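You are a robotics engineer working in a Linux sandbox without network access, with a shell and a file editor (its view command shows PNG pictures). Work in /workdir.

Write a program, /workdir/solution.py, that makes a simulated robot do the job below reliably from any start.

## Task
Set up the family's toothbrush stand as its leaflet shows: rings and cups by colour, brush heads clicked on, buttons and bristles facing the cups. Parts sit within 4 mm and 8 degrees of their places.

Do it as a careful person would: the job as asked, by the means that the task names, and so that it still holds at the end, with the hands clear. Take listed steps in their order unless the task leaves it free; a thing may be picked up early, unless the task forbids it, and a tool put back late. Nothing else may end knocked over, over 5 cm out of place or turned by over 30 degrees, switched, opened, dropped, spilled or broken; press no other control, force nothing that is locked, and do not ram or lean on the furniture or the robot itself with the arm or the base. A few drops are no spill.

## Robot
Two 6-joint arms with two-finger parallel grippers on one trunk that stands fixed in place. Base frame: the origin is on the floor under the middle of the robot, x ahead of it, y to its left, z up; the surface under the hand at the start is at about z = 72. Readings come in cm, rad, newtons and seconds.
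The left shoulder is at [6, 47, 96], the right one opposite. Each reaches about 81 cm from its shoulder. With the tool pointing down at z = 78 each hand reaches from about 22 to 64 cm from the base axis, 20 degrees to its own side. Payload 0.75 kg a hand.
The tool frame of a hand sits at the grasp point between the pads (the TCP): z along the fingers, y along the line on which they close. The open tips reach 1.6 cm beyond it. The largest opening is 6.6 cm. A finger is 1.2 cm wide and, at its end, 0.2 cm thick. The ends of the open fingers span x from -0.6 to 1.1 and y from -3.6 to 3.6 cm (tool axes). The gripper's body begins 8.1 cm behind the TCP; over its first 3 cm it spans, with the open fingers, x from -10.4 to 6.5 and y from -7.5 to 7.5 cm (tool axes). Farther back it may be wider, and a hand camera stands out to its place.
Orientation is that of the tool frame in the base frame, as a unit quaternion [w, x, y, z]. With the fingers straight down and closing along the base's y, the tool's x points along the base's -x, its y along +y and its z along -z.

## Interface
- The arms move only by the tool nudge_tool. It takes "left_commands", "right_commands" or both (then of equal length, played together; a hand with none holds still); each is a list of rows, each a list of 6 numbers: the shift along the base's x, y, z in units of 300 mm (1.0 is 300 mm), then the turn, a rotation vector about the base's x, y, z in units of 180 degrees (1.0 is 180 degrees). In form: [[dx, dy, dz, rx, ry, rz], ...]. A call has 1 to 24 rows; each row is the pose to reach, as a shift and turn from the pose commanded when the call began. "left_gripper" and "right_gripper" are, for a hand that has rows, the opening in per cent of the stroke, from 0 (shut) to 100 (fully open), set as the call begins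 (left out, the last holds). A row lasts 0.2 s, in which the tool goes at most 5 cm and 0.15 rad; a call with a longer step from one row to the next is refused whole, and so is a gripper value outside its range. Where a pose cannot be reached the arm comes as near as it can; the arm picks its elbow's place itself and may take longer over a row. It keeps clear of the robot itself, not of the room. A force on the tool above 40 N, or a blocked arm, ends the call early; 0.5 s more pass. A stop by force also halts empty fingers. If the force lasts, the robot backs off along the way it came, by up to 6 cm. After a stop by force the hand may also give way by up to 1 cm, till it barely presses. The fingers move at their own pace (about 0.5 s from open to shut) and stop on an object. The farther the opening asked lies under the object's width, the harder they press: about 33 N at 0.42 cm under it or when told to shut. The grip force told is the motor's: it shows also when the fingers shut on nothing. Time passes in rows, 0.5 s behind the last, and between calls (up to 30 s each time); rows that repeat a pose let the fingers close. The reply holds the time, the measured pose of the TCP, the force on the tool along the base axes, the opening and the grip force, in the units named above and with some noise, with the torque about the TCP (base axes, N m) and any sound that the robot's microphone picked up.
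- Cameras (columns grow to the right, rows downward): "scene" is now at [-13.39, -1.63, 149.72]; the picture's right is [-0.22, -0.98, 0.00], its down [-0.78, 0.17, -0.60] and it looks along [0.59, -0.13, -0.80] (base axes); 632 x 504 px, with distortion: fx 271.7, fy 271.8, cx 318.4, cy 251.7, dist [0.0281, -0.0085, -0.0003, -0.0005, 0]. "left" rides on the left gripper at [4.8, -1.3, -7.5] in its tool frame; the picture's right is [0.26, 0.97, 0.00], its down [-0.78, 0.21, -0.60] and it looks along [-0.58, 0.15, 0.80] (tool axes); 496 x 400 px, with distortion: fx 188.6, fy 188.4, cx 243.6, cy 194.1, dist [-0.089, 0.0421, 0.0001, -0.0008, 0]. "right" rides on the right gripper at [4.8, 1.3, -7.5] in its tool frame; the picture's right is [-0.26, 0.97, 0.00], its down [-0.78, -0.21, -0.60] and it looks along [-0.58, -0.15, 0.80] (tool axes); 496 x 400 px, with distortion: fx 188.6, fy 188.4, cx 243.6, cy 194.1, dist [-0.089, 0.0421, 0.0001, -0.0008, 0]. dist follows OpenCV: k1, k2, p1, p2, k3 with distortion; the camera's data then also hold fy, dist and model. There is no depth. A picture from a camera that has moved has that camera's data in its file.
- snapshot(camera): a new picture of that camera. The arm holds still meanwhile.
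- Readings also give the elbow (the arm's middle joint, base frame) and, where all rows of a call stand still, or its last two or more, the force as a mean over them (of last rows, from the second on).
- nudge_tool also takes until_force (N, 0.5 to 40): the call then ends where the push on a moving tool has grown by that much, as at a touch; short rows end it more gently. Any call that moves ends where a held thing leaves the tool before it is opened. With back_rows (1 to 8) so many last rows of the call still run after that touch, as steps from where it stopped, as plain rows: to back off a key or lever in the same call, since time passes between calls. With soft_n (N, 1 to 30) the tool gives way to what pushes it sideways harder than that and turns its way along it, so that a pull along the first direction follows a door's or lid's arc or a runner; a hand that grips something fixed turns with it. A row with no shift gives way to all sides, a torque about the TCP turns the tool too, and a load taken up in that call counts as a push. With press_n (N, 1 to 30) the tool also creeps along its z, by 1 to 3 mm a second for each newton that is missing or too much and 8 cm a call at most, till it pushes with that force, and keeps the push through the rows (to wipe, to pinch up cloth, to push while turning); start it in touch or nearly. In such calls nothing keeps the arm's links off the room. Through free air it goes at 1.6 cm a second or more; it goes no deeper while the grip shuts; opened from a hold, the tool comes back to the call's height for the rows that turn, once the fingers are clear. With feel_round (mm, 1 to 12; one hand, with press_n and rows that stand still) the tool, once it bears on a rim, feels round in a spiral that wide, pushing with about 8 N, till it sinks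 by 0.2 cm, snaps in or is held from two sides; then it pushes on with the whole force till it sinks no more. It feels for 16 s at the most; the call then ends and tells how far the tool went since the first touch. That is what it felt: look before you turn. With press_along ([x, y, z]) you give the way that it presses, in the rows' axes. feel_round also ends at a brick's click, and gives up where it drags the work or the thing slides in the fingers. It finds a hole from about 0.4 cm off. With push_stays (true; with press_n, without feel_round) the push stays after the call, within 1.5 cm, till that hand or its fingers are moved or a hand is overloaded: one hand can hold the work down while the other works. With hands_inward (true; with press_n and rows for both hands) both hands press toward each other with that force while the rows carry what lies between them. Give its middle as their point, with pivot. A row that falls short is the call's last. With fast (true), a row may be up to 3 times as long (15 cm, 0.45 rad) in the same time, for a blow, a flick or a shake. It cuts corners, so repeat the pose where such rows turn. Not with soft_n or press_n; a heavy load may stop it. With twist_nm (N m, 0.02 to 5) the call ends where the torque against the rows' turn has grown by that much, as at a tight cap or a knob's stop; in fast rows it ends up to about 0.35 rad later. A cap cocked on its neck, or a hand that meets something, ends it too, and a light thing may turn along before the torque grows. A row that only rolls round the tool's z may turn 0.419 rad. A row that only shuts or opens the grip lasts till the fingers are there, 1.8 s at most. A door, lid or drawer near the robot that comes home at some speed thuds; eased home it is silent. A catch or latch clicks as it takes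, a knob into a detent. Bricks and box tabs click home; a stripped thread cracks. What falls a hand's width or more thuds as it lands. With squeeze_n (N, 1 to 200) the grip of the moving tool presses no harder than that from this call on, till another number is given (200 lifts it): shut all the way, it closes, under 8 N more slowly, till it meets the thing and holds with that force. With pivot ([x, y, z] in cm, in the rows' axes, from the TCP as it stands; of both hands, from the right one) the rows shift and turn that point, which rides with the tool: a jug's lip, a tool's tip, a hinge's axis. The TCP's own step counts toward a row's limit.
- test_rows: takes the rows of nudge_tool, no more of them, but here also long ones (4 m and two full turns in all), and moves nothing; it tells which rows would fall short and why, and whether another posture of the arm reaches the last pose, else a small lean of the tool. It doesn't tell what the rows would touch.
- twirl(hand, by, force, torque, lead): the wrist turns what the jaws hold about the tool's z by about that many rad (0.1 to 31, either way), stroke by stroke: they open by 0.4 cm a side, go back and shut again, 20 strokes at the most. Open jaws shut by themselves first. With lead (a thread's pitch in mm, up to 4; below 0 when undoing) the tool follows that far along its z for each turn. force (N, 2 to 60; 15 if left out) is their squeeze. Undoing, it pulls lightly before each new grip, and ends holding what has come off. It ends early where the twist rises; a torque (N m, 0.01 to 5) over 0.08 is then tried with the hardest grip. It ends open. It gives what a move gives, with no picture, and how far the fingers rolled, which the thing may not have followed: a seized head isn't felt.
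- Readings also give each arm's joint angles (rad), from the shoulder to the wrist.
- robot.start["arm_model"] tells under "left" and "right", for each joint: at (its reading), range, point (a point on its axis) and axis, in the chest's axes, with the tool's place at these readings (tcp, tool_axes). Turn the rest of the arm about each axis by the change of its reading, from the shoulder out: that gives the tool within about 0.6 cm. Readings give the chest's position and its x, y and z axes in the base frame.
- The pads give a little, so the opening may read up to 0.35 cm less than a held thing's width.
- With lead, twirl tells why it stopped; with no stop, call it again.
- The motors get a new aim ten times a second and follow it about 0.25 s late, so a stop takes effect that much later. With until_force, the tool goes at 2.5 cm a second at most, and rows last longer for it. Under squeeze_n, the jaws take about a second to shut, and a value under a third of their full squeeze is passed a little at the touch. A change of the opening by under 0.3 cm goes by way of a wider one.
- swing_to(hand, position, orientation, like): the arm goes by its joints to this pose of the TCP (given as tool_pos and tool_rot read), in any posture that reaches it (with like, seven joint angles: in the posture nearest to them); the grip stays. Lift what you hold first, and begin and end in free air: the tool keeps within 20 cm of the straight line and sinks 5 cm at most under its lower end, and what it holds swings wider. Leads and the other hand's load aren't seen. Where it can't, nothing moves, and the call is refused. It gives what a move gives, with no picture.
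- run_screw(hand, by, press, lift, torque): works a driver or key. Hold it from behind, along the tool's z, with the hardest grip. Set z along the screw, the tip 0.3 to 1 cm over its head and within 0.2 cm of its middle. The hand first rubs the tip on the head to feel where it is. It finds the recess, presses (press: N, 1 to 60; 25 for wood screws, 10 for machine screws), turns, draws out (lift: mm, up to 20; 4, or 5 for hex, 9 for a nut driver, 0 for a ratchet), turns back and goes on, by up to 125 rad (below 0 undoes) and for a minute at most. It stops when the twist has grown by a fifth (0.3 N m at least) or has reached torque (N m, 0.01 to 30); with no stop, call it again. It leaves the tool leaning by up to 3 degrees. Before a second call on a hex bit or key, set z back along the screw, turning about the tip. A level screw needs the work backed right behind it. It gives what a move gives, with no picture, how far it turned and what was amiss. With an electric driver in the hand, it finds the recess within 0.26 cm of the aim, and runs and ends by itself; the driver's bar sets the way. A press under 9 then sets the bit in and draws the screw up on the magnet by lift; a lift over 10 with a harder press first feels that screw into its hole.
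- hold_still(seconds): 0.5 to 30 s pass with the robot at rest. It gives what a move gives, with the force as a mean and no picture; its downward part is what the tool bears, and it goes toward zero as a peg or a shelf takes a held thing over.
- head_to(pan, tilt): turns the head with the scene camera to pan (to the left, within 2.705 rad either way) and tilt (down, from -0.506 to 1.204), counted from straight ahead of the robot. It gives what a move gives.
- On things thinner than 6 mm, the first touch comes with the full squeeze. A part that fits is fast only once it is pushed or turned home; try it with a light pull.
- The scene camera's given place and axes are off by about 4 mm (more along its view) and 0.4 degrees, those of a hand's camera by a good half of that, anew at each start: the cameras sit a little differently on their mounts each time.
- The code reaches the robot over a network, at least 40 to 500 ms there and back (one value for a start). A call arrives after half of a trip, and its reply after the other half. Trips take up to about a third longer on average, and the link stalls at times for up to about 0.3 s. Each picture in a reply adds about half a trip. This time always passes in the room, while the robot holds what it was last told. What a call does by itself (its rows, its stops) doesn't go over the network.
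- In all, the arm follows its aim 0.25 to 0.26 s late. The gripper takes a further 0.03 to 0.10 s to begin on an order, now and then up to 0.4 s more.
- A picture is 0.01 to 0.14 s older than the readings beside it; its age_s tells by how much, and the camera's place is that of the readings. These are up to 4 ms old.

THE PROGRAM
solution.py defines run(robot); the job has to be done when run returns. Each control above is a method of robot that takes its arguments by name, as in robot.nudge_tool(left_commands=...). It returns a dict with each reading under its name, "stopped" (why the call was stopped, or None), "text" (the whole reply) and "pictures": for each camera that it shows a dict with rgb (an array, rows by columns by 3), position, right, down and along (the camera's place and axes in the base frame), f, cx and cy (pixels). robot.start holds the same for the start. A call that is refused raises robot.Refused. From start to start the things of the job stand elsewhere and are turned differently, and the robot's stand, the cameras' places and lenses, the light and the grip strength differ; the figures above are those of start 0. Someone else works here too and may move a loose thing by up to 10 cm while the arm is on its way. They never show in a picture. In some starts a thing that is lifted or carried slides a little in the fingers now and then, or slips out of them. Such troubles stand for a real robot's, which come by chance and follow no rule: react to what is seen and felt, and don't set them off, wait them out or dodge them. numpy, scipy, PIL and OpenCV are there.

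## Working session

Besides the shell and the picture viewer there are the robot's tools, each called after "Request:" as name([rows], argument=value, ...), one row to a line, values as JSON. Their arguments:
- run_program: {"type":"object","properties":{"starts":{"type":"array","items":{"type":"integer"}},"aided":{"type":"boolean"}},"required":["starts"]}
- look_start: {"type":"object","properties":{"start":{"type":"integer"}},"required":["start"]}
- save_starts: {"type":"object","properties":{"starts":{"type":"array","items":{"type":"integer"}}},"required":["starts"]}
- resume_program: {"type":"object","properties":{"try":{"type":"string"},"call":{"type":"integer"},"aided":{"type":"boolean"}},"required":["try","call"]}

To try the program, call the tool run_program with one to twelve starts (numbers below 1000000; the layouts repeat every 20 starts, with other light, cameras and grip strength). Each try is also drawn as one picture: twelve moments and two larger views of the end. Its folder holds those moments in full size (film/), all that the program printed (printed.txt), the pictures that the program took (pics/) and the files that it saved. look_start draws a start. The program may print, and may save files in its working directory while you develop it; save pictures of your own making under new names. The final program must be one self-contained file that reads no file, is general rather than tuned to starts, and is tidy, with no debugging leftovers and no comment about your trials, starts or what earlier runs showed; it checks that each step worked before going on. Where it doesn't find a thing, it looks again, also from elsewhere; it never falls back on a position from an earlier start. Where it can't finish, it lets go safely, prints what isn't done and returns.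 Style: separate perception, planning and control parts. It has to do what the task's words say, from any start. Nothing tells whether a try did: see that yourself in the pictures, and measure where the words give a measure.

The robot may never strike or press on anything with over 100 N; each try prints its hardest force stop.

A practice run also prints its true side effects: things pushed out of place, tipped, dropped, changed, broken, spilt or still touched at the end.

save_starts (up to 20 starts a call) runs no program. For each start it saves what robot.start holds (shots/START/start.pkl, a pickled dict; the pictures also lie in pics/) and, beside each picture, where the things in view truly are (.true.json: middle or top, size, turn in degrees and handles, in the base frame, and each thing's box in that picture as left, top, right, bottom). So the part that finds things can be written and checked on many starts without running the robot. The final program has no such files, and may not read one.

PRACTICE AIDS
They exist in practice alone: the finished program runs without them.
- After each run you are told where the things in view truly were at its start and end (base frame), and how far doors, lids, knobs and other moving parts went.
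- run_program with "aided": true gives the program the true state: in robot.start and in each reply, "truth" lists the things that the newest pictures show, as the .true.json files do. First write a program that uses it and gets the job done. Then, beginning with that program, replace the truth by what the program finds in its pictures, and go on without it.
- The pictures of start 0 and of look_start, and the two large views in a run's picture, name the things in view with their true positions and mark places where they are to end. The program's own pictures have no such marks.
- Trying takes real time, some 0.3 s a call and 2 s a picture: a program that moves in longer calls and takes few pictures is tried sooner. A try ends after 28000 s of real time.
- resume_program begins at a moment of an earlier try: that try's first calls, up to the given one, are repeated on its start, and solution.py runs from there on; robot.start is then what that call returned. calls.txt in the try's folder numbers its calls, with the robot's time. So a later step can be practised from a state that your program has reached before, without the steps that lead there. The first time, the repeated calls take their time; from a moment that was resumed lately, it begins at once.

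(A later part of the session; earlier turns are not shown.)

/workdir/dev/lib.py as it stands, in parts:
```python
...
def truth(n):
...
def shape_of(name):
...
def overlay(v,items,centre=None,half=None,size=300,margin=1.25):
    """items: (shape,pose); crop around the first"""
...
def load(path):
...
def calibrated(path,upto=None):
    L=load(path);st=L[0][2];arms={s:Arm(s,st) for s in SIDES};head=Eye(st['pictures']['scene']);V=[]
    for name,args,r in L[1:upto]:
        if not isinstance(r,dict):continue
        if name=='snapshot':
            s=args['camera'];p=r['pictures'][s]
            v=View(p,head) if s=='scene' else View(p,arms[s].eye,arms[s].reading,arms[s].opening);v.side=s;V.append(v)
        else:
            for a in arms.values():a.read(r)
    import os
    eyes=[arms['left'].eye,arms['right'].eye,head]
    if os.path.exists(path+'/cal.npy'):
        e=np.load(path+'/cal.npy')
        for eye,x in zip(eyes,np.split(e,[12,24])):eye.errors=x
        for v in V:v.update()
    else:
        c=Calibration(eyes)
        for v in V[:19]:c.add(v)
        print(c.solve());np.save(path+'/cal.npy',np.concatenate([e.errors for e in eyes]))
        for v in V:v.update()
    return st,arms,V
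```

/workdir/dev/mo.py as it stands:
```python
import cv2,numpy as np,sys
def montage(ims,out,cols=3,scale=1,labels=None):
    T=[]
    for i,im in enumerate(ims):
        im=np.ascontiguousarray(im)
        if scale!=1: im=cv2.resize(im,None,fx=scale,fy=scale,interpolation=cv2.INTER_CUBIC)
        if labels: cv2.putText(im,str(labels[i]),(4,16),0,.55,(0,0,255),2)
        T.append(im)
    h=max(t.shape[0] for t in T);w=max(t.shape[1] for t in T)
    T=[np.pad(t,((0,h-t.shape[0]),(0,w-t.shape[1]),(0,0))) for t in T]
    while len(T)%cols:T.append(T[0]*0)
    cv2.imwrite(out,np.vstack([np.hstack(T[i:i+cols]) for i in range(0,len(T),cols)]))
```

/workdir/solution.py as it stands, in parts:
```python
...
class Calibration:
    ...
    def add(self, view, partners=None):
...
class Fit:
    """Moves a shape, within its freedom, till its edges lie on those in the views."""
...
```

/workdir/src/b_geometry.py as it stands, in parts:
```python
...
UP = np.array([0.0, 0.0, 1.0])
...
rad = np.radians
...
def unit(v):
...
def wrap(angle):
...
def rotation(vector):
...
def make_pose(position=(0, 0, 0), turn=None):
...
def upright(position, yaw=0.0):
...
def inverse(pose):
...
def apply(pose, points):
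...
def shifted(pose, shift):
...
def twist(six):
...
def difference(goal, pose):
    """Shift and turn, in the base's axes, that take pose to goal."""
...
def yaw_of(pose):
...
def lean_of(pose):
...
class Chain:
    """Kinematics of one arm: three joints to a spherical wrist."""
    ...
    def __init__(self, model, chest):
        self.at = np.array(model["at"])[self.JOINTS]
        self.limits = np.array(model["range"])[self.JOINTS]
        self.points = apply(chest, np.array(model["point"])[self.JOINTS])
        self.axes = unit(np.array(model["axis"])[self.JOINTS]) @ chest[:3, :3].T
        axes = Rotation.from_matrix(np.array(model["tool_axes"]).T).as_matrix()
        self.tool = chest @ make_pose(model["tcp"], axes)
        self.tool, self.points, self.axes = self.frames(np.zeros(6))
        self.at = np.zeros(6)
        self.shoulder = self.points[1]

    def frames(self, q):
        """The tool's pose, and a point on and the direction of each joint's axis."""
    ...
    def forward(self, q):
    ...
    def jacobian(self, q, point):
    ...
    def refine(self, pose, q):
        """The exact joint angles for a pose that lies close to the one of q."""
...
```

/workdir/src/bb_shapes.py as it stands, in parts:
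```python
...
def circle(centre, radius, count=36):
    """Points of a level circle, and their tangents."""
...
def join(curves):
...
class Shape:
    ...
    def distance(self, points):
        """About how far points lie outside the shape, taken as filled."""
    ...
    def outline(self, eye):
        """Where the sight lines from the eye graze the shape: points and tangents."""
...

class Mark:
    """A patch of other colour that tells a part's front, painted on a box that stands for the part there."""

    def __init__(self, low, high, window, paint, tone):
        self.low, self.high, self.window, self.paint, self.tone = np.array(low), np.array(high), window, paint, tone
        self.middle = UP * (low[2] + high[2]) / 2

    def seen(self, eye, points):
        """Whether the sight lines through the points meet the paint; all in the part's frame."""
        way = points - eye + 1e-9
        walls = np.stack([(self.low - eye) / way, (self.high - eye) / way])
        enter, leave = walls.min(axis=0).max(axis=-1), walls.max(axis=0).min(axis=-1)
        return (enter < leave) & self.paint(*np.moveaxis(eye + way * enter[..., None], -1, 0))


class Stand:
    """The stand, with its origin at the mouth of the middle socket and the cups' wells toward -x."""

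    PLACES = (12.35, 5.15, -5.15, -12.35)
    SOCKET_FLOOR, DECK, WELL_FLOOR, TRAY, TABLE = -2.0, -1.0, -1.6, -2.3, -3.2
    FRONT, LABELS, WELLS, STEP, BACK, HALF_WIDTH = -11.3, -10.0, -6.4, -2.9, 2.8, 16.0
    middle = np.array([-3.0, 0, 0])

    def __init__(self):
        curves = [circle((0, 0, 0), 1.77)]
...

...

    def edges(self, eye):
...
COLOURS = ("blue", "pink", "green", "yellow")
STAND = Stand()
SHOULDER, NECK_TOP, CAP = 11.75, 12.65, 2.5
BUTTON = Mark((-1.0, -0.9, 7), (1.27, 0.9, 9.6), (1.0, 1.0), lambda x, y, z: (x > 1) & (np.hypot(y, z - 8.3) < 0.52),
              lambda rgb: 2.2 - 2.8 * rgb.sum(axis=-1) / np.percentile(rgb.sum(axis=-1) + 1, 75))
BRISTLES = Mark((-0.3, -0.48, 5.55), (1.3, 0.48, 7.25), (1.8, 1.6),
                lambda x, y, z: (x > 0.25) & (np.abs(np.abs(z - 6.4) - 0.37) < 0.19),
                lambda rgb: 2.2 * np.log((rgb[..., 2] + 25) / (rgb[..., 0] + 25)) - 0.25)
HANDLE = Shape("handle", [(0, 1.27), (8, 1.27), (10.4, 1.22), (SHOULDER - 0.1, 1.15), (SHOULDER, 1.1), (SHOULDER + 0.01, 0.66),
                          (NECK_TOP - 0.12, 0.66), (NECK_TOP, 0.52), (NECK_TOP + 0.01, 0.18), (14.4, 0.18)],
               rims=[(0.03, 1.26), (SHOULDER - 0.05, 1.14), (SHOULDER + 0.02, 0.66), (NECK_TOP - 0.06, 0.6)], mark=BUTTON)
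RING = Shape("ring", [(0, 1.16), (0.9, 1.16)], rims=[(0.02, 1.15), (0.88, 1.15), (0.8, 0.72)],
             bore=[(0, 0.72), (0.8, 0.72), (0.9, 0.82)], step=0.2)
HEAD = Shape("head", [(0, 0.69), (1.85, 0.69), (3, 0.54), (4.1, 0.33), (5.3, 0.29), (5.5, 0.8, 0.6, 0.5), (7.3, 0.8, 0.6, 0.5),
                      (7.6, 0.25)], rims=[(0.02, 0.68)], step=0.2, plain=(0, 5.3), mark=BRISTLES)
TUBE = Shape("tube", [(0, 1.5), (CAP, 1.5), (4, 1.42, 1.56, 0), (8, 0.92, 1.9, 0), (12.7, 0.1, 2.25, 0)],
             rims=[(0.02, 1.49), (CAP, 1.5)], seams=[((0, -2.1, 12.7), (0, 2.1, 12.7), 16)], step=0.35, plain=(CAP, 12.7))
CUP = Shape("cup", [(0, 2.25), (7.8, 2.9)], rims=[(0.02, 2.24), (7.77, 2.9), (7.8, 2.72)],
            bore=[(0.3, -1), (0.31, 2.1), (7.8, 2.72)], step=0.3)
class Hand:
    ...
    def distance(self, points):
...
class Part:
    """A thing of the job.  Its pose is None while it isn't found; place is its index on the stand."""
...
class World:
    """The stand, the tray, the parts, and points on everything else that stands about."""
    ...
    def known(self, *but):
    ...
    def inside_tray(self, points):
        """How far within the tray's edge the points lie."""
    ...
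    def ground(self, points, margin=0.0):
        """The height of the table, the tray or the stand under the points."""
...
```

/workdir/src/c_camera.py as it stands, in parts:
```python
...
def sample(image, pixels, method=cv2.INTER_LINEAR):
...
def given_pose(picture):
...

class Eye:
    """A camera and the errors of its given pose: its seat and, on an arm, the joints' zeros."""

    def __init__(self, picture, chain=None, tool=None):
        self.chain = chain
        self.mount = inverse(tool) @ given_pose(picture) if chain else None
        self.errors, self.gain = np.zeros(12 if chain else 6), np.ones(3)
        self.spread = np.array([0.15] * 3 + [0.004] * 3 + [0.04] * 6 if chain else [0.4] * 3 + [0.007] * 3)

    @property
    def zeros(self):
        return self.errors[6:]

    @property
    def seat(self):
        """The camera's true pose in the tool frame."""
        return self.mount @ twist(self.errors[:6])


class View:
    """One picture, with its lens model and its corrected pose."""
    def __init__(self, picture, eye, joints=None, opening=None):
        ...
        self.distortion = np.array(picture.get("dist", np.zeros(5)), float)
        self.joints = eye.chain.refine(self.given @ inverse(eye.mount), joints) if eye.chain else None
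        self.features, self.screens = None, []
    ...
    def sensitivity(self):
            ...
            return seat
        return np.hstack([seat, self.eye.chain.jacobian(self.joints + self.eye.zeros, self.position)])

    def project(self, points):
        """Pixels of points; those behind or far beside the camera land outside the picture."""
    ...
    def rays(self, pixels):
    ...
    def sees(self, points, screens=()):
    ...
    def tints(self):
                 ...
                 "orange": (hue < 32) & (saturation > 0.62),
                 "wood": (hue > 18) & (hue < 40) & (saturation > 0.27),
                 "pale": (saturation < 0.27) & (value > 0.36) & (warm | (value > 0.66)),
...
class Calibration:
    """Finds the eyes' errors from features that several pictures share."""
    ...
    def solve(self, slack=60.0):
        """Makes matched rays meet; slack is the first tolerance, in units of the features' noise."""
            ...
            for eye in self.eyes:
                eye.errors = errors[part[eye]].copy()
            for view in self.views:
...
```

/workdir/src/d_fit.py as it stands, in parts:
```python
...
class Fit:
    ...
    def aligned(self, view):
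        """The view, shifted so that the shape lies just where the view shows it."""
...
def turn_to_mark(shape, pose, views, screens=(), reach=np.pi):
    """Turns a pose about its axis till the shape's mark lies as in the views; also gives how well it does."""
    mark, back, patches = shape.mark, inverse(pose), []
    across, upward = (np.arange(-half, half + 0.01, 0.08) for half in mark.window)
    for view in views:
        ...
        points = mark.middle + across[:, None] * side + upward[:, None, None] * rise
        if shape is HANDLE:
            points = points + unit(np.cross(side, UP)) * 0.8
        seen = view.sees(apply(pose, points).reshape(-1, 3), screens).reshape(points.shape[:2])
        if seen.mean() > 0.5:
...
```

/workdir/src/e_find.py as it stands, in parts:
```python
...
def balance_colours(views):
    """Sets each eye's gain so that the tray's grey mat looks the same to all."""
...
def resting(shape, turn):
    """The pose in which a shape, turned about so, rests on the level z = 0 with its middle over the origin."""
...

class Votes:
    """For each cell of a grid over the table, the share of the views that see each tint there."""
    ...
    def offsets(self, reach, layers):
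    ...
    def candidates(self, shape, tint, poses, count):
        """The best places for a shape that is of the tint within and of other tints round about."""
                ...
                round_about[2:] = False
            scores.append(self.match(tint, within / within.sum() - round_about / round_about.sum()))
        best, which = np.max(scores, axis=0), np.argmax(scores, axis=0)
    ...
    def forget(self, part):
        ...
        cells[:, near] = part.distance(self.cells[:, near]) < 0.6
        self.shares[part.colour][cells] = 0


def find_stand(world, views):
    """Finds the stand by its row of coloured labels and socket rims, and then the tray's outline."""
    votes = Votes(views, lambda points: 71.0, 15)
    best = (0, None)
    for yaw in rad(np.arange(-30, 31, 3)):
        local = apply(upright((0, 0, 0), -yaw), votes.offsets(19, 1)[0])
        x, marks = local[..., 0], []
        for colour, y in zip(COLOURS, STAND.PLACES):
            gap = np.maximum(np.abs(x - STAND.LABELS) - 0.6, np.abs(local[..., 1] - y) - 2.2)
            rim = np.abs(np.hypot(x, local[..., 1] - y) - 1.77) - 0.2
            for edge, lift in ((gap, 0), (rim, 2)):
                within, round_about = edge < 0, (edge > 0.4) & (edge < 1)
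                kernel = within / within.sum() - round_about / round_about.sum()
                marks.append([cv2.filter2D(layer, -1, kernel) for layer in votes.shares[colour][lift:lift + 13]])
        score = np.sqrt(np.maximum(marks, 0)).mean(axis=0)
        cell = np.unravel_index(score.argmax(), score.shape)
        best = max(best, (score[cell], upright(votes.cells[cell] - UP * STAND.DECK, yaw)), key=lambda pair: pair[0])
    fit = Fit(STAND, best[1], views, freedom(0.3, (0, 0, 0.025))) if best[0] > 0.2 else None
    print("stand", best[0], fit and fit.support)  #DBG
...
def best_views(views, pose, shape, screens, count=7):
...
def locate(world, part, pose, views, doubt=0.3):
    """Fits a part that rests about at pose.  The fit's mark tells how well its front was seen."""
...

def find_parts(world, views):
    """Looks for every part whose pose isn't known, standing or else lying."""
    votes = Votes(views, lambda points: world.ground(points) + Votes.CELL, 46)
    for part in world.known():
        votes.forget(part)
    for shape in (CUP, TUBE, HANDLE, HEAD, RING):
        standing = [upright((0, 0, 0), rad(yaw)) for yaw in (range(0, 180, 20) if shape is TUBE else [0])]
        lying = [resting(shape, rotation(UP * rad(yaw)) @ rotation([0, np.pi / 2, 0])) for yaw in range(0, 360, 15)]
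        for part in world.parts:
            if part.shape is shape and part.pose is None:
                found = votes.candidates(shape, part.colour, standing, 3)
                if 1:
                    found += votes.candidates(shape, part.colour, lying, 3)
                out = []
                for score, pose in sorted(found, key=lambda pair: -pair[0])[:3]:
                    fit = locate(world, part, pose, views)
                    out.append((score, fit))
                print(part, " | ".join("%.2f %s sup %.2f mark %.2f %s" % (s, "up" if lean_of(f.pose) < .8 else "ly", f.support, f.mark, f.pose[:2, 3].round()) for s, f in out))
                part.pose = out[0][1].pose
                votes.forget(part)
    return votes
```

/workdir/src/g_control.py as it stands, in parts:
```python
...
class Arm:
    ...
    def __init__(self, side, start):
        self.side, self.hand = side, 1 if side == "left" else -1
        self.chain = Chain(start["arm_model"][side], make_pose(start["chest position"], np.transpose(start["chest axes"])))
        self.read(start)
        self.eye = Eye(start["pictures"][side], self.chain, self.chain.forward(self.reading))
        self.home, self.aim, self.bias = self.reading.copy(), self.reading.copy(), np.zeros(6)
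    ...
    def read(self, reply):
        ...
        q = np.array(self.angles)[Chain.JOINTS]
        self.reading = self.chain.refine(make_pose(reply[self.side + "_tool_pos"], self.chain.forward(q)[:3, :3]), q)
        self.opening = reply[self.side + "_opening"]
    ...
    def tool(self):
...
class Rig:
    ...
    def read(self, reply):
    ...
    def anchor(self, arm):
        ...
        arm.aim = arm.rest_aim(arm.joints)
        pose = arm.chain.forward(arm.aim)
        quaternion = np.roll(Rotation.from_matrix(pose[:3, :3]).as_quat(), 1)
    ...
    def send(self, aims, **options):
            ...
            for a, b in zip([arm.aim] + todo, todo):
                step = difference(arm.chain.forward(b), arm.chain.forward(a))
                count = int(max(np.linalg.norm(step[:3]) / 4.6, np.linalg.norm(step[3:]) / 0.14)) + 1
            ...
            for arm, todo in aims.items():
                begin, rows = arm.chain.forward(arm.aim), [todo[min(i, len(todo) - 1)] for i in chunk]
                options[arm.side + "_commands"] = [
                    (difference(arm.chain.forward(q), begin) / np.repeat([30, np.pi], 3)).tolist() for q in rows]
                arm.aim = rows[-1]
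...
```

View /workdir/pics/a.png

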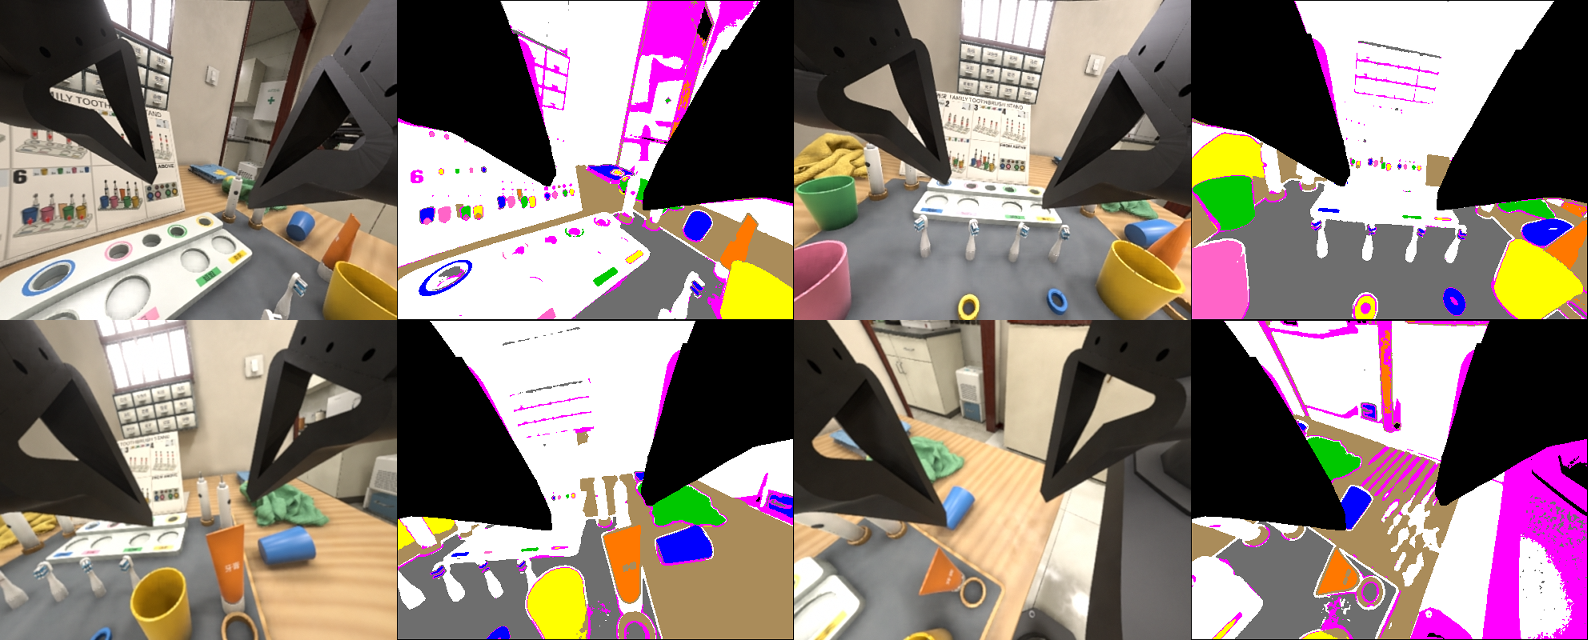

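```bash
cd /workdir && export OMP_NUM_THREADS=1 OPENBLAS_NUM_THREADS=1 && python3 - <<'E'
p='/workdir/src/c_camera.py';s=open(p).read()
s=s.replace('''"wood": (hue > 18) & (hue < 40) & (saturation > 0.27),''','''"wood": (hue > 18) & (hue < 50) & (saturation > np.where(value > 0.72, 0.17, 0.27)),''')
open(p,'w').write(s)
p='/workdir/src/e_find.py';s=open(p).read()
a=s.index('    votes = Votes(views, lambda points: 71.0, 15)');b=s.index('    fit = Fit(STAND')
s=s[:a]+'''    votes = Votes(views, lambda points: 71.0, 15)
    x, y, _ = np.moveaxis(votes.offsets(3.5, 1)[0], -1, 0)
    label, rim, marks = np.maximum(np.abs(x) - 0.6, np.abs(y) - 2.2), np.abs(np.hypot(x, y) - 1.77) - 0.2, []
    for colour, place in zip(COLOURS, STAND.PLACES):
        for edge, ahead, lift in ((label, STAND.LABELS, 0), (rim, 0, 2)):
            kernel = contrast(edge < 0, (edge > 0.4) & (edge < 1))
            answer = [cv2.filter2D(layer, -1, kernel) for layer in votes.shares[colour][lift:lift + 13]]
            marks.append((np.array([ahead, place, 0]), np.sqrt(np.maximum(answer, 0))))
    best = (0, None)
    for yaw in rad(np.arange(-36, 37, 2)):
        score = np.mean([np.roll(answer, np.rint(-rotation(UP * yaw) @ spot / votes.CELL).astype(int)[:2], axis=(1, 2))
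                         for spot, answer in marks], axis=0)
        cell = np.unravel_index(score.argmax(), score.shape)
        if score[cell] > best[0]:
            best = score[cell], upright(votes.cells[cell] - UP * STAND.DECK, yaw)
'''+s[b:]
s=s.replace('''class Votes:''','''def contrast(within, round_about):
    return within / within.sum() - round_about / round_about.sum()


class Votes:''').replace('within / within.sum() - round_about / round_about.sum()))','contrast(within, round_about)))')
s=s.replace('''def find_stand(world, views):
    """Finds the stand by its row of coloured labels and socket rims, and then the tray's outline."""''','''def find_stand(world, views):
    """Finds the stand by its rows of coloured labels and socket rims, and then the tray's outline."""''')
s=s[:s.index('def find_parts')]+'''def find_parts(world, views):
    """Looks for every part whose pose isn't known, standing or else lying, and notes what else is about."""
    votes = Votes(views, lambda points: world.ground(points) + Votes.CELL, 48)
    for part in world.known():
        votes.forget(part)
    for lying, shape in itertools.product((False, True), (CUP, TUBE, HANDLE, HEAD, RING)):
        if lying:
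            poses = [resting(shape, rotation(UP * rad(yaw)) @ rotation([0, np.pi / 2, 0])) for yaw in range(0, 360, 15)]
        else:
            poses = [upright((0, 0, 0), rad(yaw)) for yaw in (range(0, 180, 20) if shape is TUBE else [0])]
        for part in world.parts:
            if part.shape is shape and part.pose is None:
                for score, pose in votes.candidates(shape, part.colour, poses, 10 if lying else 5):
                    fit = locate(world, part, pose, views) if score > 0.15 else None
                    if fit: print("  cand", part, lying, "%.2f sup %.2f mark %.2f n %d" % (score, fit.support, fit.mark, fit.count), fit.pose[:3, 3].round(1))  #DBG
                    if fit and fit.support > 0.45 and all(p.distance(apply(fit.pose, shape.middle)) > 0 for p in world.known()):
                        part.pose = fit.pose
                        votes.forget(part)
                        break
    world.clutter = votes.clutter(world)
'''
s=s.replace('''        self.shares[part.colour][cells] = 0
''','''        self.shares[part.colour][cells] = 0

    def clutter(self, world):
        """Points on what the views agree on besides the parts: holders on the tray; cloths and the leaflet beside it."""
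        inside, layer = world.inside_tray(self.base), np.arange(len(self.cells))[:, None, None]
        solid = (self.shares["wood"] > 0.55) & (inside > 1.2) & (layer == 1)
        for tint in COLOURS + ("pale",):
            solid |= (self.shares[tint] > 0.68) & (self.seen > 3) & (inside < -2) & (layer > 1)
        points = self.cells[solid]
        for part in world.known():
            points = points[(part.distance(points) > 2.5) | (world.inside_tray(points) > 0)]
        return points[np.unique(np.floor(points / 1.1), axis=0, return_index=True)[1]]
''')
open(p,'w').write(s)
E
cat >> dev/lib.py <<'E'
def compare(w,n):
    out=[]
    for t in truth(n):
        c=np.array(t['centre']);sh=shape_of(t['name'])
        P=[p for p in w.known() if p.shape is sh and (p.colour=='pale' or p.colour in t['name'])]
        if not P:out.append('%s MISSING'%t['name']);continue
        def mid(p):
            q=p.cloud;return (q.min(0)+q.max(0))/2 if sh is HEAD else p.middle
        p=min(P,key=lambda p:np.linalg.norm(mid(p)-c));e=(mid(p)-c)*10
        yaw=np.degrees(wrap(yaw_of(p.pose)-rad(t['yaw']-90)))
        if sh is TUBE:yaw=(yaw+90)%180-90
        out.append('%s%s(%.0f %.0f %.0f%s%s)'%(sh.kind[:2],p.colour[0].upper() if p.colour!='pale' else '',*e,' y%.0f'%yaw if sh in(HANDLE,HEAD,TUBE) else '',' L%.0f'%np.degrees(lean_of(p.pose)) if lean_of(p.pose)>.05 else ''))
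    return ' '.join(out)
def top_map(w,k=6):
    im=np.full((70*k,115*k,3),255,np.uint8);f=lambda P:np.c_[(56-P[:,1])*k,(85-P[:,0])*k].astype(int)
    cv2.polylines(im,[f(apply(w.tray,np.array([[1,1,0],[1,-1,0],[-1,-1,0],[-1,1,0]])*np.r_[w.tray_size,0]))],True,(0,0,0))
    C=w.clutter[np.argsort(w.clutter[:,2])]
    for u,z in zip(f(C),C[:,2]):cv2.circle(im,tuple(u),2,tuple(map(int,cv2.applyColorMap(np.uint8([[np.clip((z-72)*11,0,255)]]),cv2.COLORMAP_JET)[0,0])),-1)
    for u in f(apply(w.stand,STAND.creases[0])):im[u[1],u[0]]=0
    for p in w.known():
        for u in f(p.cloud):cv2.circle(im,tuple(u),1,dict(blue=(255,0,0),pink=(200,100,255),green=(0,170,0),yellow=(0,200,220),orange=(0,120,255),pale=(120,120,120))[p.colour],-1)
    return im
E
cat > dev/t25.py <<'E'
exec(open('/workdir/dev/lib.py').read())
import builtins
for n in map(int,sys.argv[1:]):
    st,arms,V=calibrated(f'runs/011_start{n}');t=time.time();LOG=[]
    print=lambda *a:LOG.append(' '.join(map(str,a)))
    balance_colours(V);w=World();find_stand(w,V);find_parts(w,V);print=builtins.print
    sup=[float(l.split('sup ')[1][:4]) for l in LOG if 'sup ' in l]
    print(n,'%.0fs'%(time.time()-t),LOG[0],w.stand[:3,3],'%.1f'%np.degrees(yaw_of(w.stand)),(w.tray[:2,3]-w.stand[:2,3]).round(1),w.tray_size.round(1),len(w.known()),len(w.clutter),'min ok',min(s for s in sup if s>.45),'rej',[s for s in sup if s<=.45])
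    print('  ',compare(w,n));cv2.imwrite(f'pics/map{n}.png',top_map(w,4))
    pickle.dump((w.stand,w.tray,w.tray_size,w.clutter,[p.pose for p in w.parts]),open(f'runs/011_start{n}/world.pkl','wb'))
E
(python3 dev/t25.py 1 3 5 7 > /tmp/a.txt & python3 dev/t25.py 9 13 14 17 > /tmp/b.txt; wait; cat /tmp/a.txt /tmp/b.txt); python3 -c "
import sys;sys.path.insert(0,'dev');from mo import *
montage([cv2.imread(f'pics/map{n}.png') for n in (1,5,13,14,17,9)],'pics/a.png',3)"
```

```text
1 28s stand 0.4809059 0.4574400533333815 [57.708  1.735 75.118] 0.8 [-12.7  -0.3] [16.4 28.5] 17 26407 min ok 0.51 rej []
   ha(1 7 1 y-1) riB(5 4 -0) cuB(8 6 -2) ha(7 8 -2 y3) riP(4 2 -1) cuP(1 2 -1) ha(0 6 -0 y-1) riG(6 5 -4 L6) cuG(0 5 -1) ha(7 7 -1 y-1) riY(4 3 0) cuY(7 4 -2) tuO(9 6 -0 y0) he(3 5 -0 y-21) he(4 3 -1 y28) he(6 4 -1 y23)
3 36s stand 0.51779854 0.516744725409068 [57.299  6.457 75.368] 0.4 [-12.6  -0.2] [16.3 28.3] 16 32523 min ok 0.5 rej [0.11, 0.15, 0.12, 0.19, 0.12, 0.04, 0.27, 0.14, 0.21, 0.09, 0.22, 0.24, 0.22, 0.21, 0.24, 0.27]
   ha(-2 5 1 y-2) riB(1 2 -1) cuB(3 3 1) ha(-53 -44 1 y95) riP(-1 3 2) cuP(-1 3 1) ha(-2 4 1 y-0) riG(1 1 -2 L22) cuG(-2 4 1) ha(2 3 1 y0) riY(0 2 -0 L4) cuY(2 1 0) tuO(4 3 2 y-1) he(0 5 1 y-20) he(-0 4 1 y11) he(1 3 1 y14)
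5 24s stand 0.45259598 0.490292078458733 [62.091 -9.25  75.774] -0.2 [-12.8   0.1] [16.4 28.2] 17 26119 min ok 0.48 rej [0.04, 0.04, 0.25, 0.04, 0.25, 0.04, 0.25, 0.27, 0.04]
   ha(-1 -3 5 y-2) riB(-2 -1 5) cuB(-3 -3 6) ha(-3 -2 7 y-1) riP(-1 -2 5) cuP(-2 -2 4) ha(-2 -2 5 y-1) riG(-3 -1 7) cuG(-1 -3 5) ha(-4 -1 6 y-4) riY(-1 -2 6) cuY(-2 0 5) tuO(-3 -1 7 y-1) he(-1 -1 5 y-19) he(-3 -1 6 y-13) he(-2 -1 6 y13)
7 30s stand 0.41877747 0.46689001486537607 [62.757  6.642 75.541] 0.7 [-12.8   0.3] [16.4 28.2] 17 28059 min ok 0.46 rej [0.29, 0.09, 0.29, 0.09, 0.29, 0.09]
   ha(3 7 3 y-2) riB(5 4 3) cuB(8 6 2) ha(7 7 4 y1) riP(4 4 3) cuP(3 4 3) ha(1 6 4 y3) riG(7 3 3) cuG(2 5 3) ha(8 6 3 y-1) riY(5 4 3) cuY(8 4 2) tuO(8 5 5 y0) he(5 6 3 y-24) he(4 4 3 y14) he(6 4 2 y22)
9 48s stand 0.42999414 0.48269766002273506 [62.473 -2.807 75.171] 1.4 [-12.7  -0.2] [16.3 28.3] 15 22856 min ok 0.47 rej [0.25, 0.35, 0.25, 0.03, 0.24, 0.25, 0.35, 0.25, 0.03, 0.24, 0.25, 0.29, 0.34, 0.19, 0.19, 0.08, 0.08, 0.05, 0.3, 0.26, 0.25, 0.29, 0.34, 0.19, 0.19, 0.08, 0.08, 0.05, 0.3, 0.26]
   ha(-59 61 -1 y-40) riB(3 5 1) cuB(8 10 -1) ha(7 13 -1 y3) riP(1 7 -3 L25) cuP(-2 4 -1) ha(-4 9 -1 y-0) riG(4 7 0) cuG(-4 6 -1) ha(62 60 -1 y-92) riY(3 8 -6 L10) cuY(6 7 -0) tuO(9 6 0 y1) he(1 7 -0 y-18) he(0 8 -0 y-26) he(4 7 0 y21)
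13 48s stand 0.47188646 0.46794106308379524 [57.382 10.71  75.32 ] -0.1 [-12.8   0.1] [16.2 28.3] 15 34965 min ok 0.53 rej [0.17, 0.15, 0.09, 0.12, 0.45, 0.09, 0.15, 0.1, 0.13, 0.45, 0.09, 0.15, 0.1, 0.13, 0.27, 0.27, 0.28, 0.13, 0.2, 0.05, 0.2, 0.02, 0.06, 0.16, 0.27, 0.27, 0.28, 0.13, 0.2, 0.05, 0.2, 0.02, 0.06, 0.16]
   ha(-54 49 1 y-39) riB(1 -2 1) cuB(0 -4 1 L85) ha(-55 -50 1 y94) riP(1 -2 0) cuP(1 -2 0) ha(1 -3 1 y1) riG(1 -2 -1 L6) cuG(1 -3 1) ha(0 -3 1 y-1) riY(1 -3 0) cuY(1 -3 1) tuO(1 -3 2 y-0) he(1 -2 0 y-25) he(1 -2 0 y10) he(1 -3 1 y16)
14 19s stand 0.49417585 0.4822602762261878 [57.75   6.195 75.392] 0.1 [-12.7  -0.1] [16.2 28.6] 16 31213 min ok 0.52 rej [0.15, 0.15, 0.15, 0.33]
   ha(5 2 2 y-1) riB(5 1 2) cuB(5 2 1) ha(5 2 1 y2) riP(5 2 2) cuP(5 2 1) ha(5 2 1 y-0) riG(5 2 2) cuG(5 3 0) ha(5 2 1 y0) riY(5 2 1) cuY(5 2 1) orange toothpaste tube MISSING he(5 3 1 y-20) he(5 1 1 y14) he(5 1 1 y14)
17 24s stand 0.5269635 0.5261817069211281 [57.849 -3.759 75.348] 0.5 [-12.7   0. ] [16.4 28.6] 17 28311 min ok 0.55 rej []
   ha(4 2 1 y-1) riB(6 1 1) cuB(8 1 0) ha(7 2 1 y3) riP(4 0 2) cuP(5 1 1) ha(4 2 2 y0) riG(7 1 1) cuG(4 2 1) ha(7 2 1 y-2) riY(6 -0 -0) cuY(7 0 1) tuO(9 -0 1 y0) he(5 2 2 y-14) he(6 0 1 y25) he(7 0 0 y20)
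```

View /workdir/pics/a.png

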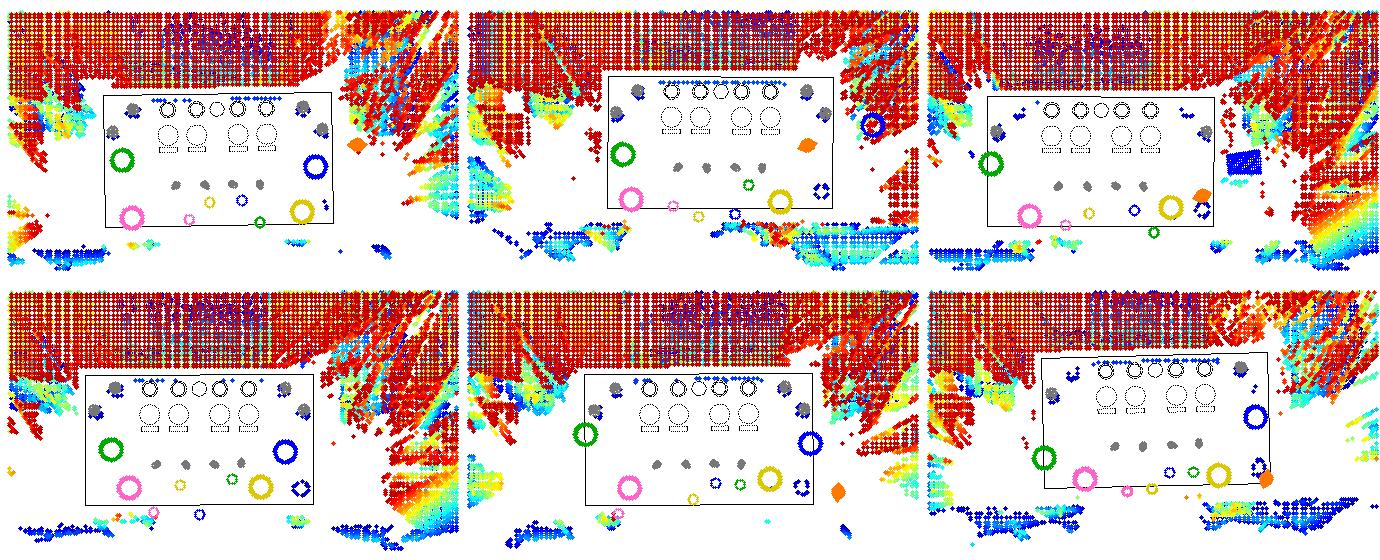

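```bash
cd /workdir && export OMP_NUM_THREADS=1 OPENBLAS_NUM_THREADS=1 && cat > dev/t26.py <<'E'
exec(open('/workdir/dev/lib.py').read())
def cost(c):
    tot=0;cross_tot=0
    for a,b,ra,rb,noise in c.pairs:
        ra,rb,base=ra@a.pose[:3,:3].T,rb@b.pose[:3,:3].T,b.position-a.position
        na,nb=np.cross(base,ra),np.cross(rb,base)
        m=np.cross(ra,rb)@base/(np.sqrt((na**2+nb**2).sum(1)/2+.01*base@base)*noise)
        s=(1/(1+(m/1.5)**2)).sum()
        if a.eye is b.eye:tot+=s
        else:cross_tot+=s
    return round(tot),round(cross_tot)
u0,s0=View.update,View.sensitivity
def upd(self):
    e=self.eye
    if len(e.errors)<=12:return u0(self)
    self.tool=twist(e.errors[12:])@e.chain.forward(self.joints+e.errors[6:12]);self.pose=self.tool@e.seat;self.position=self.pose[:3,3]
def sens(self):
    e=self.eye
    if len(e.errors)<=12:return s0(self)
    seat=np.kron(np.eye(2),self.pose[:3,:3]);B=np.eye(6);B[:3,3:]=np.cross(np.eye(3),self.position).T
    return np.hstack([seat,e.chain.jacobian(self.joints+e.errors[6:12],self.position),B])
View.update,View.sensitivity=upd,sens
for n in map(int,sys.argv[1:]):
    st,arms,V=calibrated(f'runs/011_start{n}');eyes=[arms['left'].eye,arms['right'].eye,V[-1].eye]
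    c=Calibration(eyes)
    for v in V:c.add(v)
    print(n,'chest',st['chest position'],'base',cost(c),'scene',eyes[2].errors)
    for e in eyes[:2]:e.errors=np.r_[e.errors,np.zeros(6)];e.spread=np.r_[e.spread,.5,.5,.5,1e-5,1e-5,1e-5]
    c.solve(6);print('   shift',cost(c),[e.errors[12:15].round(2) for e in eyes[:2]],[e.errors[6:12] for e in eyes[:2]],'scene',eyes[2].errors)
E
(python3 dev/t26.py 1 5 7 > /tmp/a.txt & python3 dev/t26.py 9 13 14 > /tmp/b.txt; wait; cat /tmp/a.txt /tmp/b.txt)
```

```text
1 chest [-0.01, 0.0, 96.0] base (1128, 809) scene [ 0.107 -0.196  0.235  0.008 -0.006 -0.005]
   shift (1130, 813) [array([0.22, 0.25, 0.17]), array([-0.4 ,  0.06, -0.08])] [array([-0.029,  0.   , -0.   ,  0.056,  0.022,  0.006]), array([ 0.007, -0.001, -0.003, -0.001, -0.046,  0.024])] scene [ 0.174 -0.078  0.146  0.008 -0.005 -0.   ]
5 chest [-0.0, -0.01, 96.0] base (1370, 1596) scene [ 0.013  0.542 -0.348  0.011 -0.001  0.005]
   shift (1368, 1603) [array([ 0.21,  0.2 , -0.12]), array([ 0.36, -0.21, -0.12])] [array([-0.009, -0.009, -0.001,  0.039,  0.012, -0.054]), array([-0.016, -0.005, -0.011,  0.043,  0.051,  0.091])] scene [ 0.076  0.215 -0.323  0.009 -0.003  0.003]
7 chest [0.0, 0.01, 96.01] base (1188, 835) scene [-0.012 -0.199  0.212  0.004 -0.007 -0.015]
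   shift (1187, 838) [array([0.31, 0.05, 0.01]), array([-0.57, -0.09,  0.02])] [array([ 0.002, -0.004, -0.002, -0.008,  0.01 , -0.027]), array([-0.012, -0.005, -0.003,  0.036, -0.04 ,  0.071])] scene [ 0.02  -0.125  0.115  0.004 -0.004 -0.008]
9 chest [-0.01, -0.01, 95.99] base (1527, 1233) scene [-0.111  0.05   0.163 -0.002 -0.006 -0.014]
   shift (1533, 1242) [array([0.51, 0.36, 0.19]), array([-0.41, -0.31, -0.12])] [array([-0.014,  0.005,  0.001,  0.024,  0.042, -0.018]), array([ 0.002, -0.002,  0.008,  0.033, -0.066, -0.059])] scene [ 0.028  0.079  0.004 -0.002 -0.003 -0.007]
13 chest [-0.0, 0.01, 96.0] base (1309, 819) scene [-0.085  0.044 -0.238 -0.    -0.001 -0.001]
   shift (1315, 818) [array([ 0.12, -0.14,  0.17]), array([ 0.05,  0.07, -0.27])] [array([-0.011, -0.002,  0.001,  0.038, -0.007, -0.051]), array([ 0.004, -0.002, -0.006, -0.033,  0.02 ,  0.023])] scene [-0.048  0.04  -0.118  0.001 -0.    -0.   ]
14 chest [0.0, -0.03, 95.98] base (1372, 962) scene [-0.139 -0.165 -0.194  0.002  0.002  0.003]
   shift (1376, 963) [array([-0.15,  0.06, -0.37]), array([ 0.04, -0.15, -0.14])] [array([ 0.016, -0.002,  0.004, -0.05 , -0.034,  0.026]), array([-0.005,  0.002, -0.003,  0.024, -0.02 ,  0.033])] scene [-0.067 -0.256 -0.217 -0.002  0.001  0.   ]
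```

```bash
cd /workdir && export OMP_NUM_THREADS=1 OPENBLAS_NUM_THREADS=1 && python3 - <<'E'
p='/workdir/src/b_geometry.py';s=open(p).read()
s=s.replace('''        self.shoulder = self.points[1]

''','''
    @property
    def shoulder(self):
        return self.points[1]

    def moved(self, shift):
        chain = copy.copy(self)
        chain.tool, chain.points = shifted(self.tool, shift), self.points + shift
        return chain

''')
open(p,'w').write(s)
p='/workdir/src/c_camera.py';s=open(p).read()
a=s.index('class Eye:');b=s.index('class View:')
s=s[:a]+'''class Eye:
    """A camera and the errors of its given pose: its seat and, on an arm, the joints' zeros and the base's place."""

    def __init__(self, picture, model=None, tool=None):
        self.model, self.gain = model, np.ones(3)
        self.mount = inverse(tool) @ given_pose(picture) if model else None
        self.spread = np.repeat([0.15, 0.004, 0.04, 0.04, 0.4] if model else [0.4, 0.007], 3)
        self.correct(np.zeros(len(self.spread)))

    def correct(self, errors):
        self.errors, self.zeros = errors, errors[6:12]
        self.chain = self.model.moved(errors[12:]) if self.model else None
        self.seat = self.mount @ twist(errors[:6]) if self.model else None


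'''+s[b:]
s=s.replace("self.joints = eye.chain.refine(self.given @ inverse(eye.mount), joints) if eye.chain else None","self.joints = eye.model.refine(self.given @ inverse(eye.mount), joints) if eye.model else None")
s=s.replace("self.eye.chain.jacobian(self.joints + self.eye.zeros, self.position)])","self.eye.chain.jacobian(self.joints + self.eye.zeros, self.position), np.eye(6, 3)])")
s=s.replace("eye.errors = errors[part[eye]].copy()","eye.correct(errors[part[eye]].copy())")
open(p,'w').write(s)
p='/workdir/src/g_control.py';s=open(p).read()
s=s.replace("self.chain = Chain(start","self.model = Chain(start").replace("self.chain, self.chain.forward(self.reading))","self.model, self.model.forward(self.reading))")
s=s.replace('''self.reading = self.chain.refine(make_pose(reply[self.side + "_tool_pos"], self.chain.forward(q)[:3, :3]), q)''','''self.reading = self.model.refine(make_pose(reply[self.side + "_tool_pos"], self.model.forward(q)[:3, :3]), q)''')
s=s.replace('''    @property
    def joints(self):''','''    @property
    def chain(self):
        return self.eye.chain

    @property
    def joints(self):''')
s=s.replace("pose = arm.chain.forward(arm.aim)","pose = arm.model.forward(arm.aim)").replace("difference(arm.chain.forward(b), arm.chain.forward(a))","difference(arm.model.forward(b), arm.model.forward(a))").replace("begin, rows = arm.chain.forward(arm.aim)","begin, rows = arm.model.forward(arm.aim)").replace("difference(arm.chain.forward(q), begin)","difference(arm.model.forward(q), begin)")
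open(p,'w').write(s)
p='/workdir/dev/lib.py';s=open(p).read()
s=s.replace("np.split(e,[12,24])):eye.errors=x","np.split(e,[15,30])):eye.correct(x)").replace("print(c.solve());","c.solve();")
open(p,'w').write(s)
E
rm runs/011*/cal.npy
cat > dev/t27.py <<'E'
exec(open('/workdir/dev/lib.py').read())
ims=[];D=[]
for n in (14,17,3,5):
    st,arms,V=calibrated(f'runs/011_start{n}');balance_colours(V);w=World();find_stand(w,V)
    for y,yaw in ((10.75,-120),(3.6,-70),(-3.5,-40)):
        p=Part(HEAD,'pale');f=locate(w,p,w.stand@upright((-18.8,y,-2.3)),V)
        pose=upright(f.pose[:3,3],rad(yaw-90)+yaw_of(w.stand));W=[f.aligned(v) for v in best_views(V,pose,HEAD,[],4)]
        D.append((pose,W))
        if n in (14,):
          for v in W:
            c=v.project(apply(pose,[[0,0,5.8]]))[0];half=2.6*188/np.linalg.norm(v.position-apply(pose,UP*6));S=260;k=S/2/half
            im=overlay(v,[(HEAD,pose)],c,half,S)
            g=np.stack(np.meshgrid(np.arange(S),np.arange(S)),-1).reshape(-1,2);r=v.rays((g-S/2)/k+c);b=inverse(pose)
            m=BRISTLES.seen(apply(b,v.position),apply(b,v.position+r*10)).reshape(S,S).astype(np.uint8)
            cv2.drawContours(im,cv2.findContours(m,1,1)[0],-1,(0,255,255),1);ims.append(im[::-1,::-1])
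for _,W in D:
    for v in W:
        for k in('gradients','tints'):v.__dict__.pop(k,None)
pickle.dump(D,open('/tmp/heads.pkl','wb'))
montage(ims,'pics/a.png',6)
E
python3 dev/t27.py
```

```text
stand 0.47621715 0.4832238417373511
stand 0.5438593 0.5251166839701729
stand 0.5087185 0.5150824089529343
stand 0.4306986 0.4867728302170539
```

View /workdir/pics/a.png

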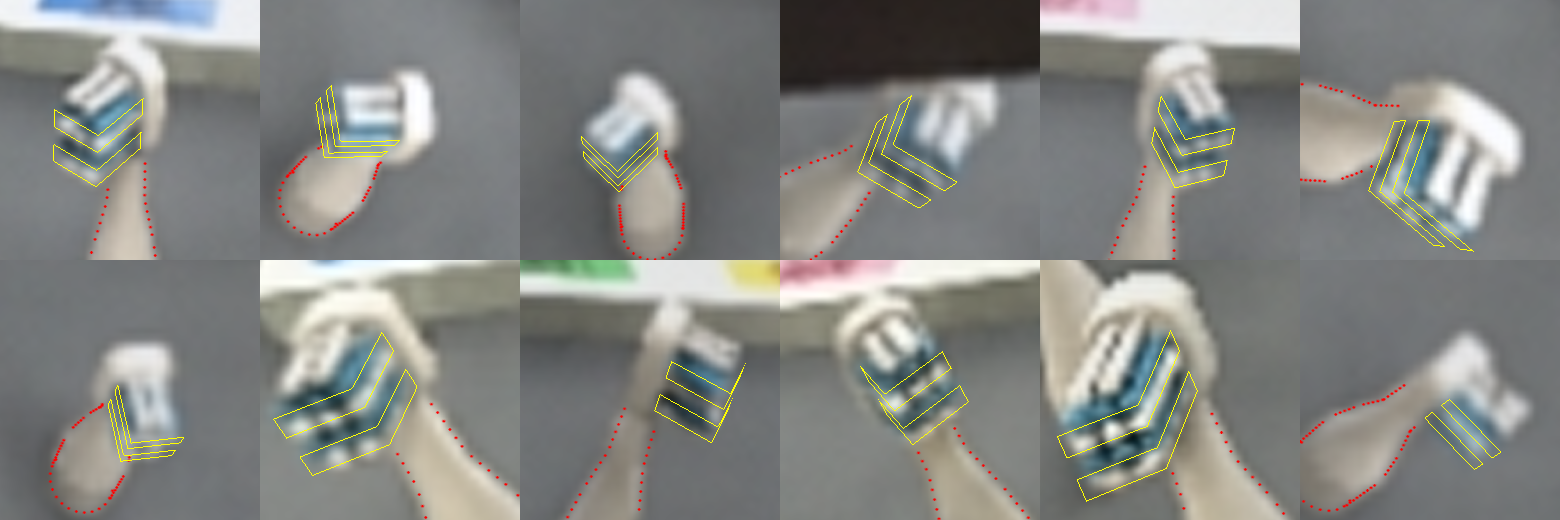

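```bash
cd /workdir && export OMP_NUM_THREADS=1 OPENBLAS_NUM_THREADS=1 && python3 - <<'E'
p='/workdir/src/bb_shapes.py';s=open(p).read()
a=s.index('class Mark:');b=s.index('class Stand:')
s=s[:a]+'''class Mark:
    """Patches of another colour that tell a part's front.

    Patches and what may hide them are boxes (back, front, half width, height, half height).  tone rates
    pixels from 0 to 1 as being of the mark, within a window (half width, half height, distance from the axis).
    """

    def __init__(self, patches, others, window, tone):
        back, front, width, z, half = np.array(patches + others).T
        self.walls = np.array([np.c_[back, -width, z - half], np.c_[front, width, z + half]])
        self.patches, self.window, self.tone = len(patches), window, tone
        self.middle = UP * z[:self.patches].mean()

    def seen(self, eye, points):
        """Whether the sight lines through the points first meet a patch; all in the part's frame."""
        near, far = (self.walls - eye)[:, :, None, None] / (points - eye + 1e-9)
        enter, leave = np.minimum(near, far).max(axis=-1), np.maximum(near, far).min(axis=-1)
        enter[enter > leave] = np.inf
        return enter[:self.patches].min(axis=0) < enter[self.patches:].min(axis=0)


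'''+s[b:]
a=s.index('BUTTON = Mark');b=s.index('HANDLE = Shape')
s=s[:a]+'''BUTTON = Mark([(1.15, 1.28, 0.5, 8.3, 0.28), (1.15, 1.28, 0.3, 8.3, 0.5)], [(-0.9, 0.9, 0.9, 8.3, 3), (-1.2, 1.2, 0.45, 8.3, 3)],
              (0.95, 1.0, 0.8), lambda rgb: 2.2 - 2.8 * rgb.sum(axis=-1) / np.percentile(rgb.sum(axis=-1) + 1, 75))
BRISTLES = Mark([(0.25, 1.2, 0.47, z, 0.17) for z in (6.2, 6.9)],
                [(-0.3, 0.25, 0.6, 6.5, 1.1), (0.25, 1.2, 0.47, 6.55, 0.17)] + [(0.25, 1.2, 0.3, z, 0.17) for z in (5.85, 7.25)],
                (1.7, 1.5, 0), lambda rgb: 2.2 * np.log((rgb[..., 2] + 25) / (rgb[..., 0] + 25)) - 0.25)
'''+s[b:]
open(p,'w').write(s)
p='/workdir/src/d_fit.py';s=open(p).read()
s=s.replace("for half in mark.window)","for half in mark.window[:2])").replace('''        if shape is HANDLE:
            points = points + unit(np.cross(side, UP)) * 0.8
''','''        points = points + np.cross(side, UP) * mark.window[2]
''')
open(p,'w').write(s)
E
cat > dev/t28.py <<'E'
exec(open('/workdir/dev/lib.py').read())
from scipy.optimize import minimize
D=pickle.load(open('/tmp/heads.pkl','rb'));P=[]
for pose,W in D:
    for view in W:
        eye=apply(inverse(pose),view.position);mid=UP*6.5;side=unit(np.cross(UP,eye-mid));rise=np.cross(unit(eye-mid),side)
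        pts=mid+np.arange(-1.7,1.71,.08)[:,None]*side+np.arange(-1.5,1.51,.08)[:,None,None]*rise
        d=np.linalg.norm(eye-mid)
        if d<24 and view.sees(apply(pose,pts).reshape(-1,3)).mean()>.95:
            rgb=sample(view.balanced,view.project(apply(pose,pts)));P.append((eye,pts,np.log((rgb[...,2]+25)/(rgb[...,0]+25)),d/188))
print(len(P))
def mk(x):
    zc,pitch,L,w,w2,h,x0=x[:7]
    return Mark([(x0,L,w,z,h) for z in (zc-pitch,zc+pitch)],[(-.3,x0,.6,6.5,1.1),(x0,L,w,zc,h)]+[(x0,L,w2,z,h) for z in (zc-2*pitch,zc+2*pitch)],None,None)
def f(x):
    m=mk(x);a=b=0
    for eye,pts,t,px in P:
        t=np.clip(x[7]*(t-x[8]),0,1);p=cv2.GaussianBlur(m.seen(eye,pts).astype(np.float32),(0,0),x[9]*px/.08);a+=2*(p*t).sum();b+=(p*p+t*t).sum()
    return -a/b
x=np.array([6.55,.35,1.2,.47,.3,.17,.25,3,.11,.9]);st=np.array([.1,.03,.1,.05,.05,.03,.05,.5,.0,.2]);best=f(x);print(best)
for it in range(7):
    for i in range(len(x)):
        for sg in (1,-1):
            y=x.copy();y[i]+=sg*st[i]*.75**it;v=f(y)
            if v<best:best,x=v,y;break
print(best,x)
HEAD.mark=mk(x);HEAD.mark.window=(1.7,1.5,0);HEAD.mark.tone=lambda rgb:x[7]*(np.log((rgb[...,2]+25)/(rgb[...,0]+25))-x[8])
for pose,W in D:
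    print(['%.0f/%.2f'%(np.degrees(wrap(yaw_of(r[0])-yaw_of(pose))),r[1]) for r in [turn_to_mark(HEAD,pose,U,reach=rad(40)) for U in [W]+[[v] for v in W]]])
E
python3 dev/t28.py
```

```text
6
-0.7568010137539971
-0.8063211264252151 [6.55  0.35  1.2   0.445 0.262 0.17  0.366 4.456 0.11  0.514]
['-2/0.68', '-2/0.55', '-3/0.90', '-1/0.90', '-1/0.84']
['-2/0.71', '0/0.91', '-3/0.88', '-5/0.45', '-2/0.55']
['-3/0.90', '-3/0.91', '-1/0.89', '-3/0.91', '-6/0.97']
['1/0.86', '2/0.86', '-0/0.82', '4/0.90', '-6/0.93']
['1/0.87', '-2/0.90', '3/0.92', '-2/0.83', '9/0.85']
['1/0.88', '1/0.91', '-1/0.85', '0/0.85', '3/0.90']
['1/0.73', '2/0.71', '1/0.64', '-6/0.69', '-0/0.91']
['-4/0.77', '-2/0.94', '-5/0.90', '-5/0.50', '-4/0.91']
['-2/0.90', '-1/0.90', '-8/0.94', '-1/0.91', '-3/0.87']
['1/0.86', '2/0.91', '5/0.93', '-5/0.83', '-6/0.73']
['-1/0.89', '-2/0.90', '-5/0.82', '-1/0.93', '4/0.92']
['-3/0.84', '-10/0.90', '-7/0.83', '-0/0.85', '7/0.77']
```

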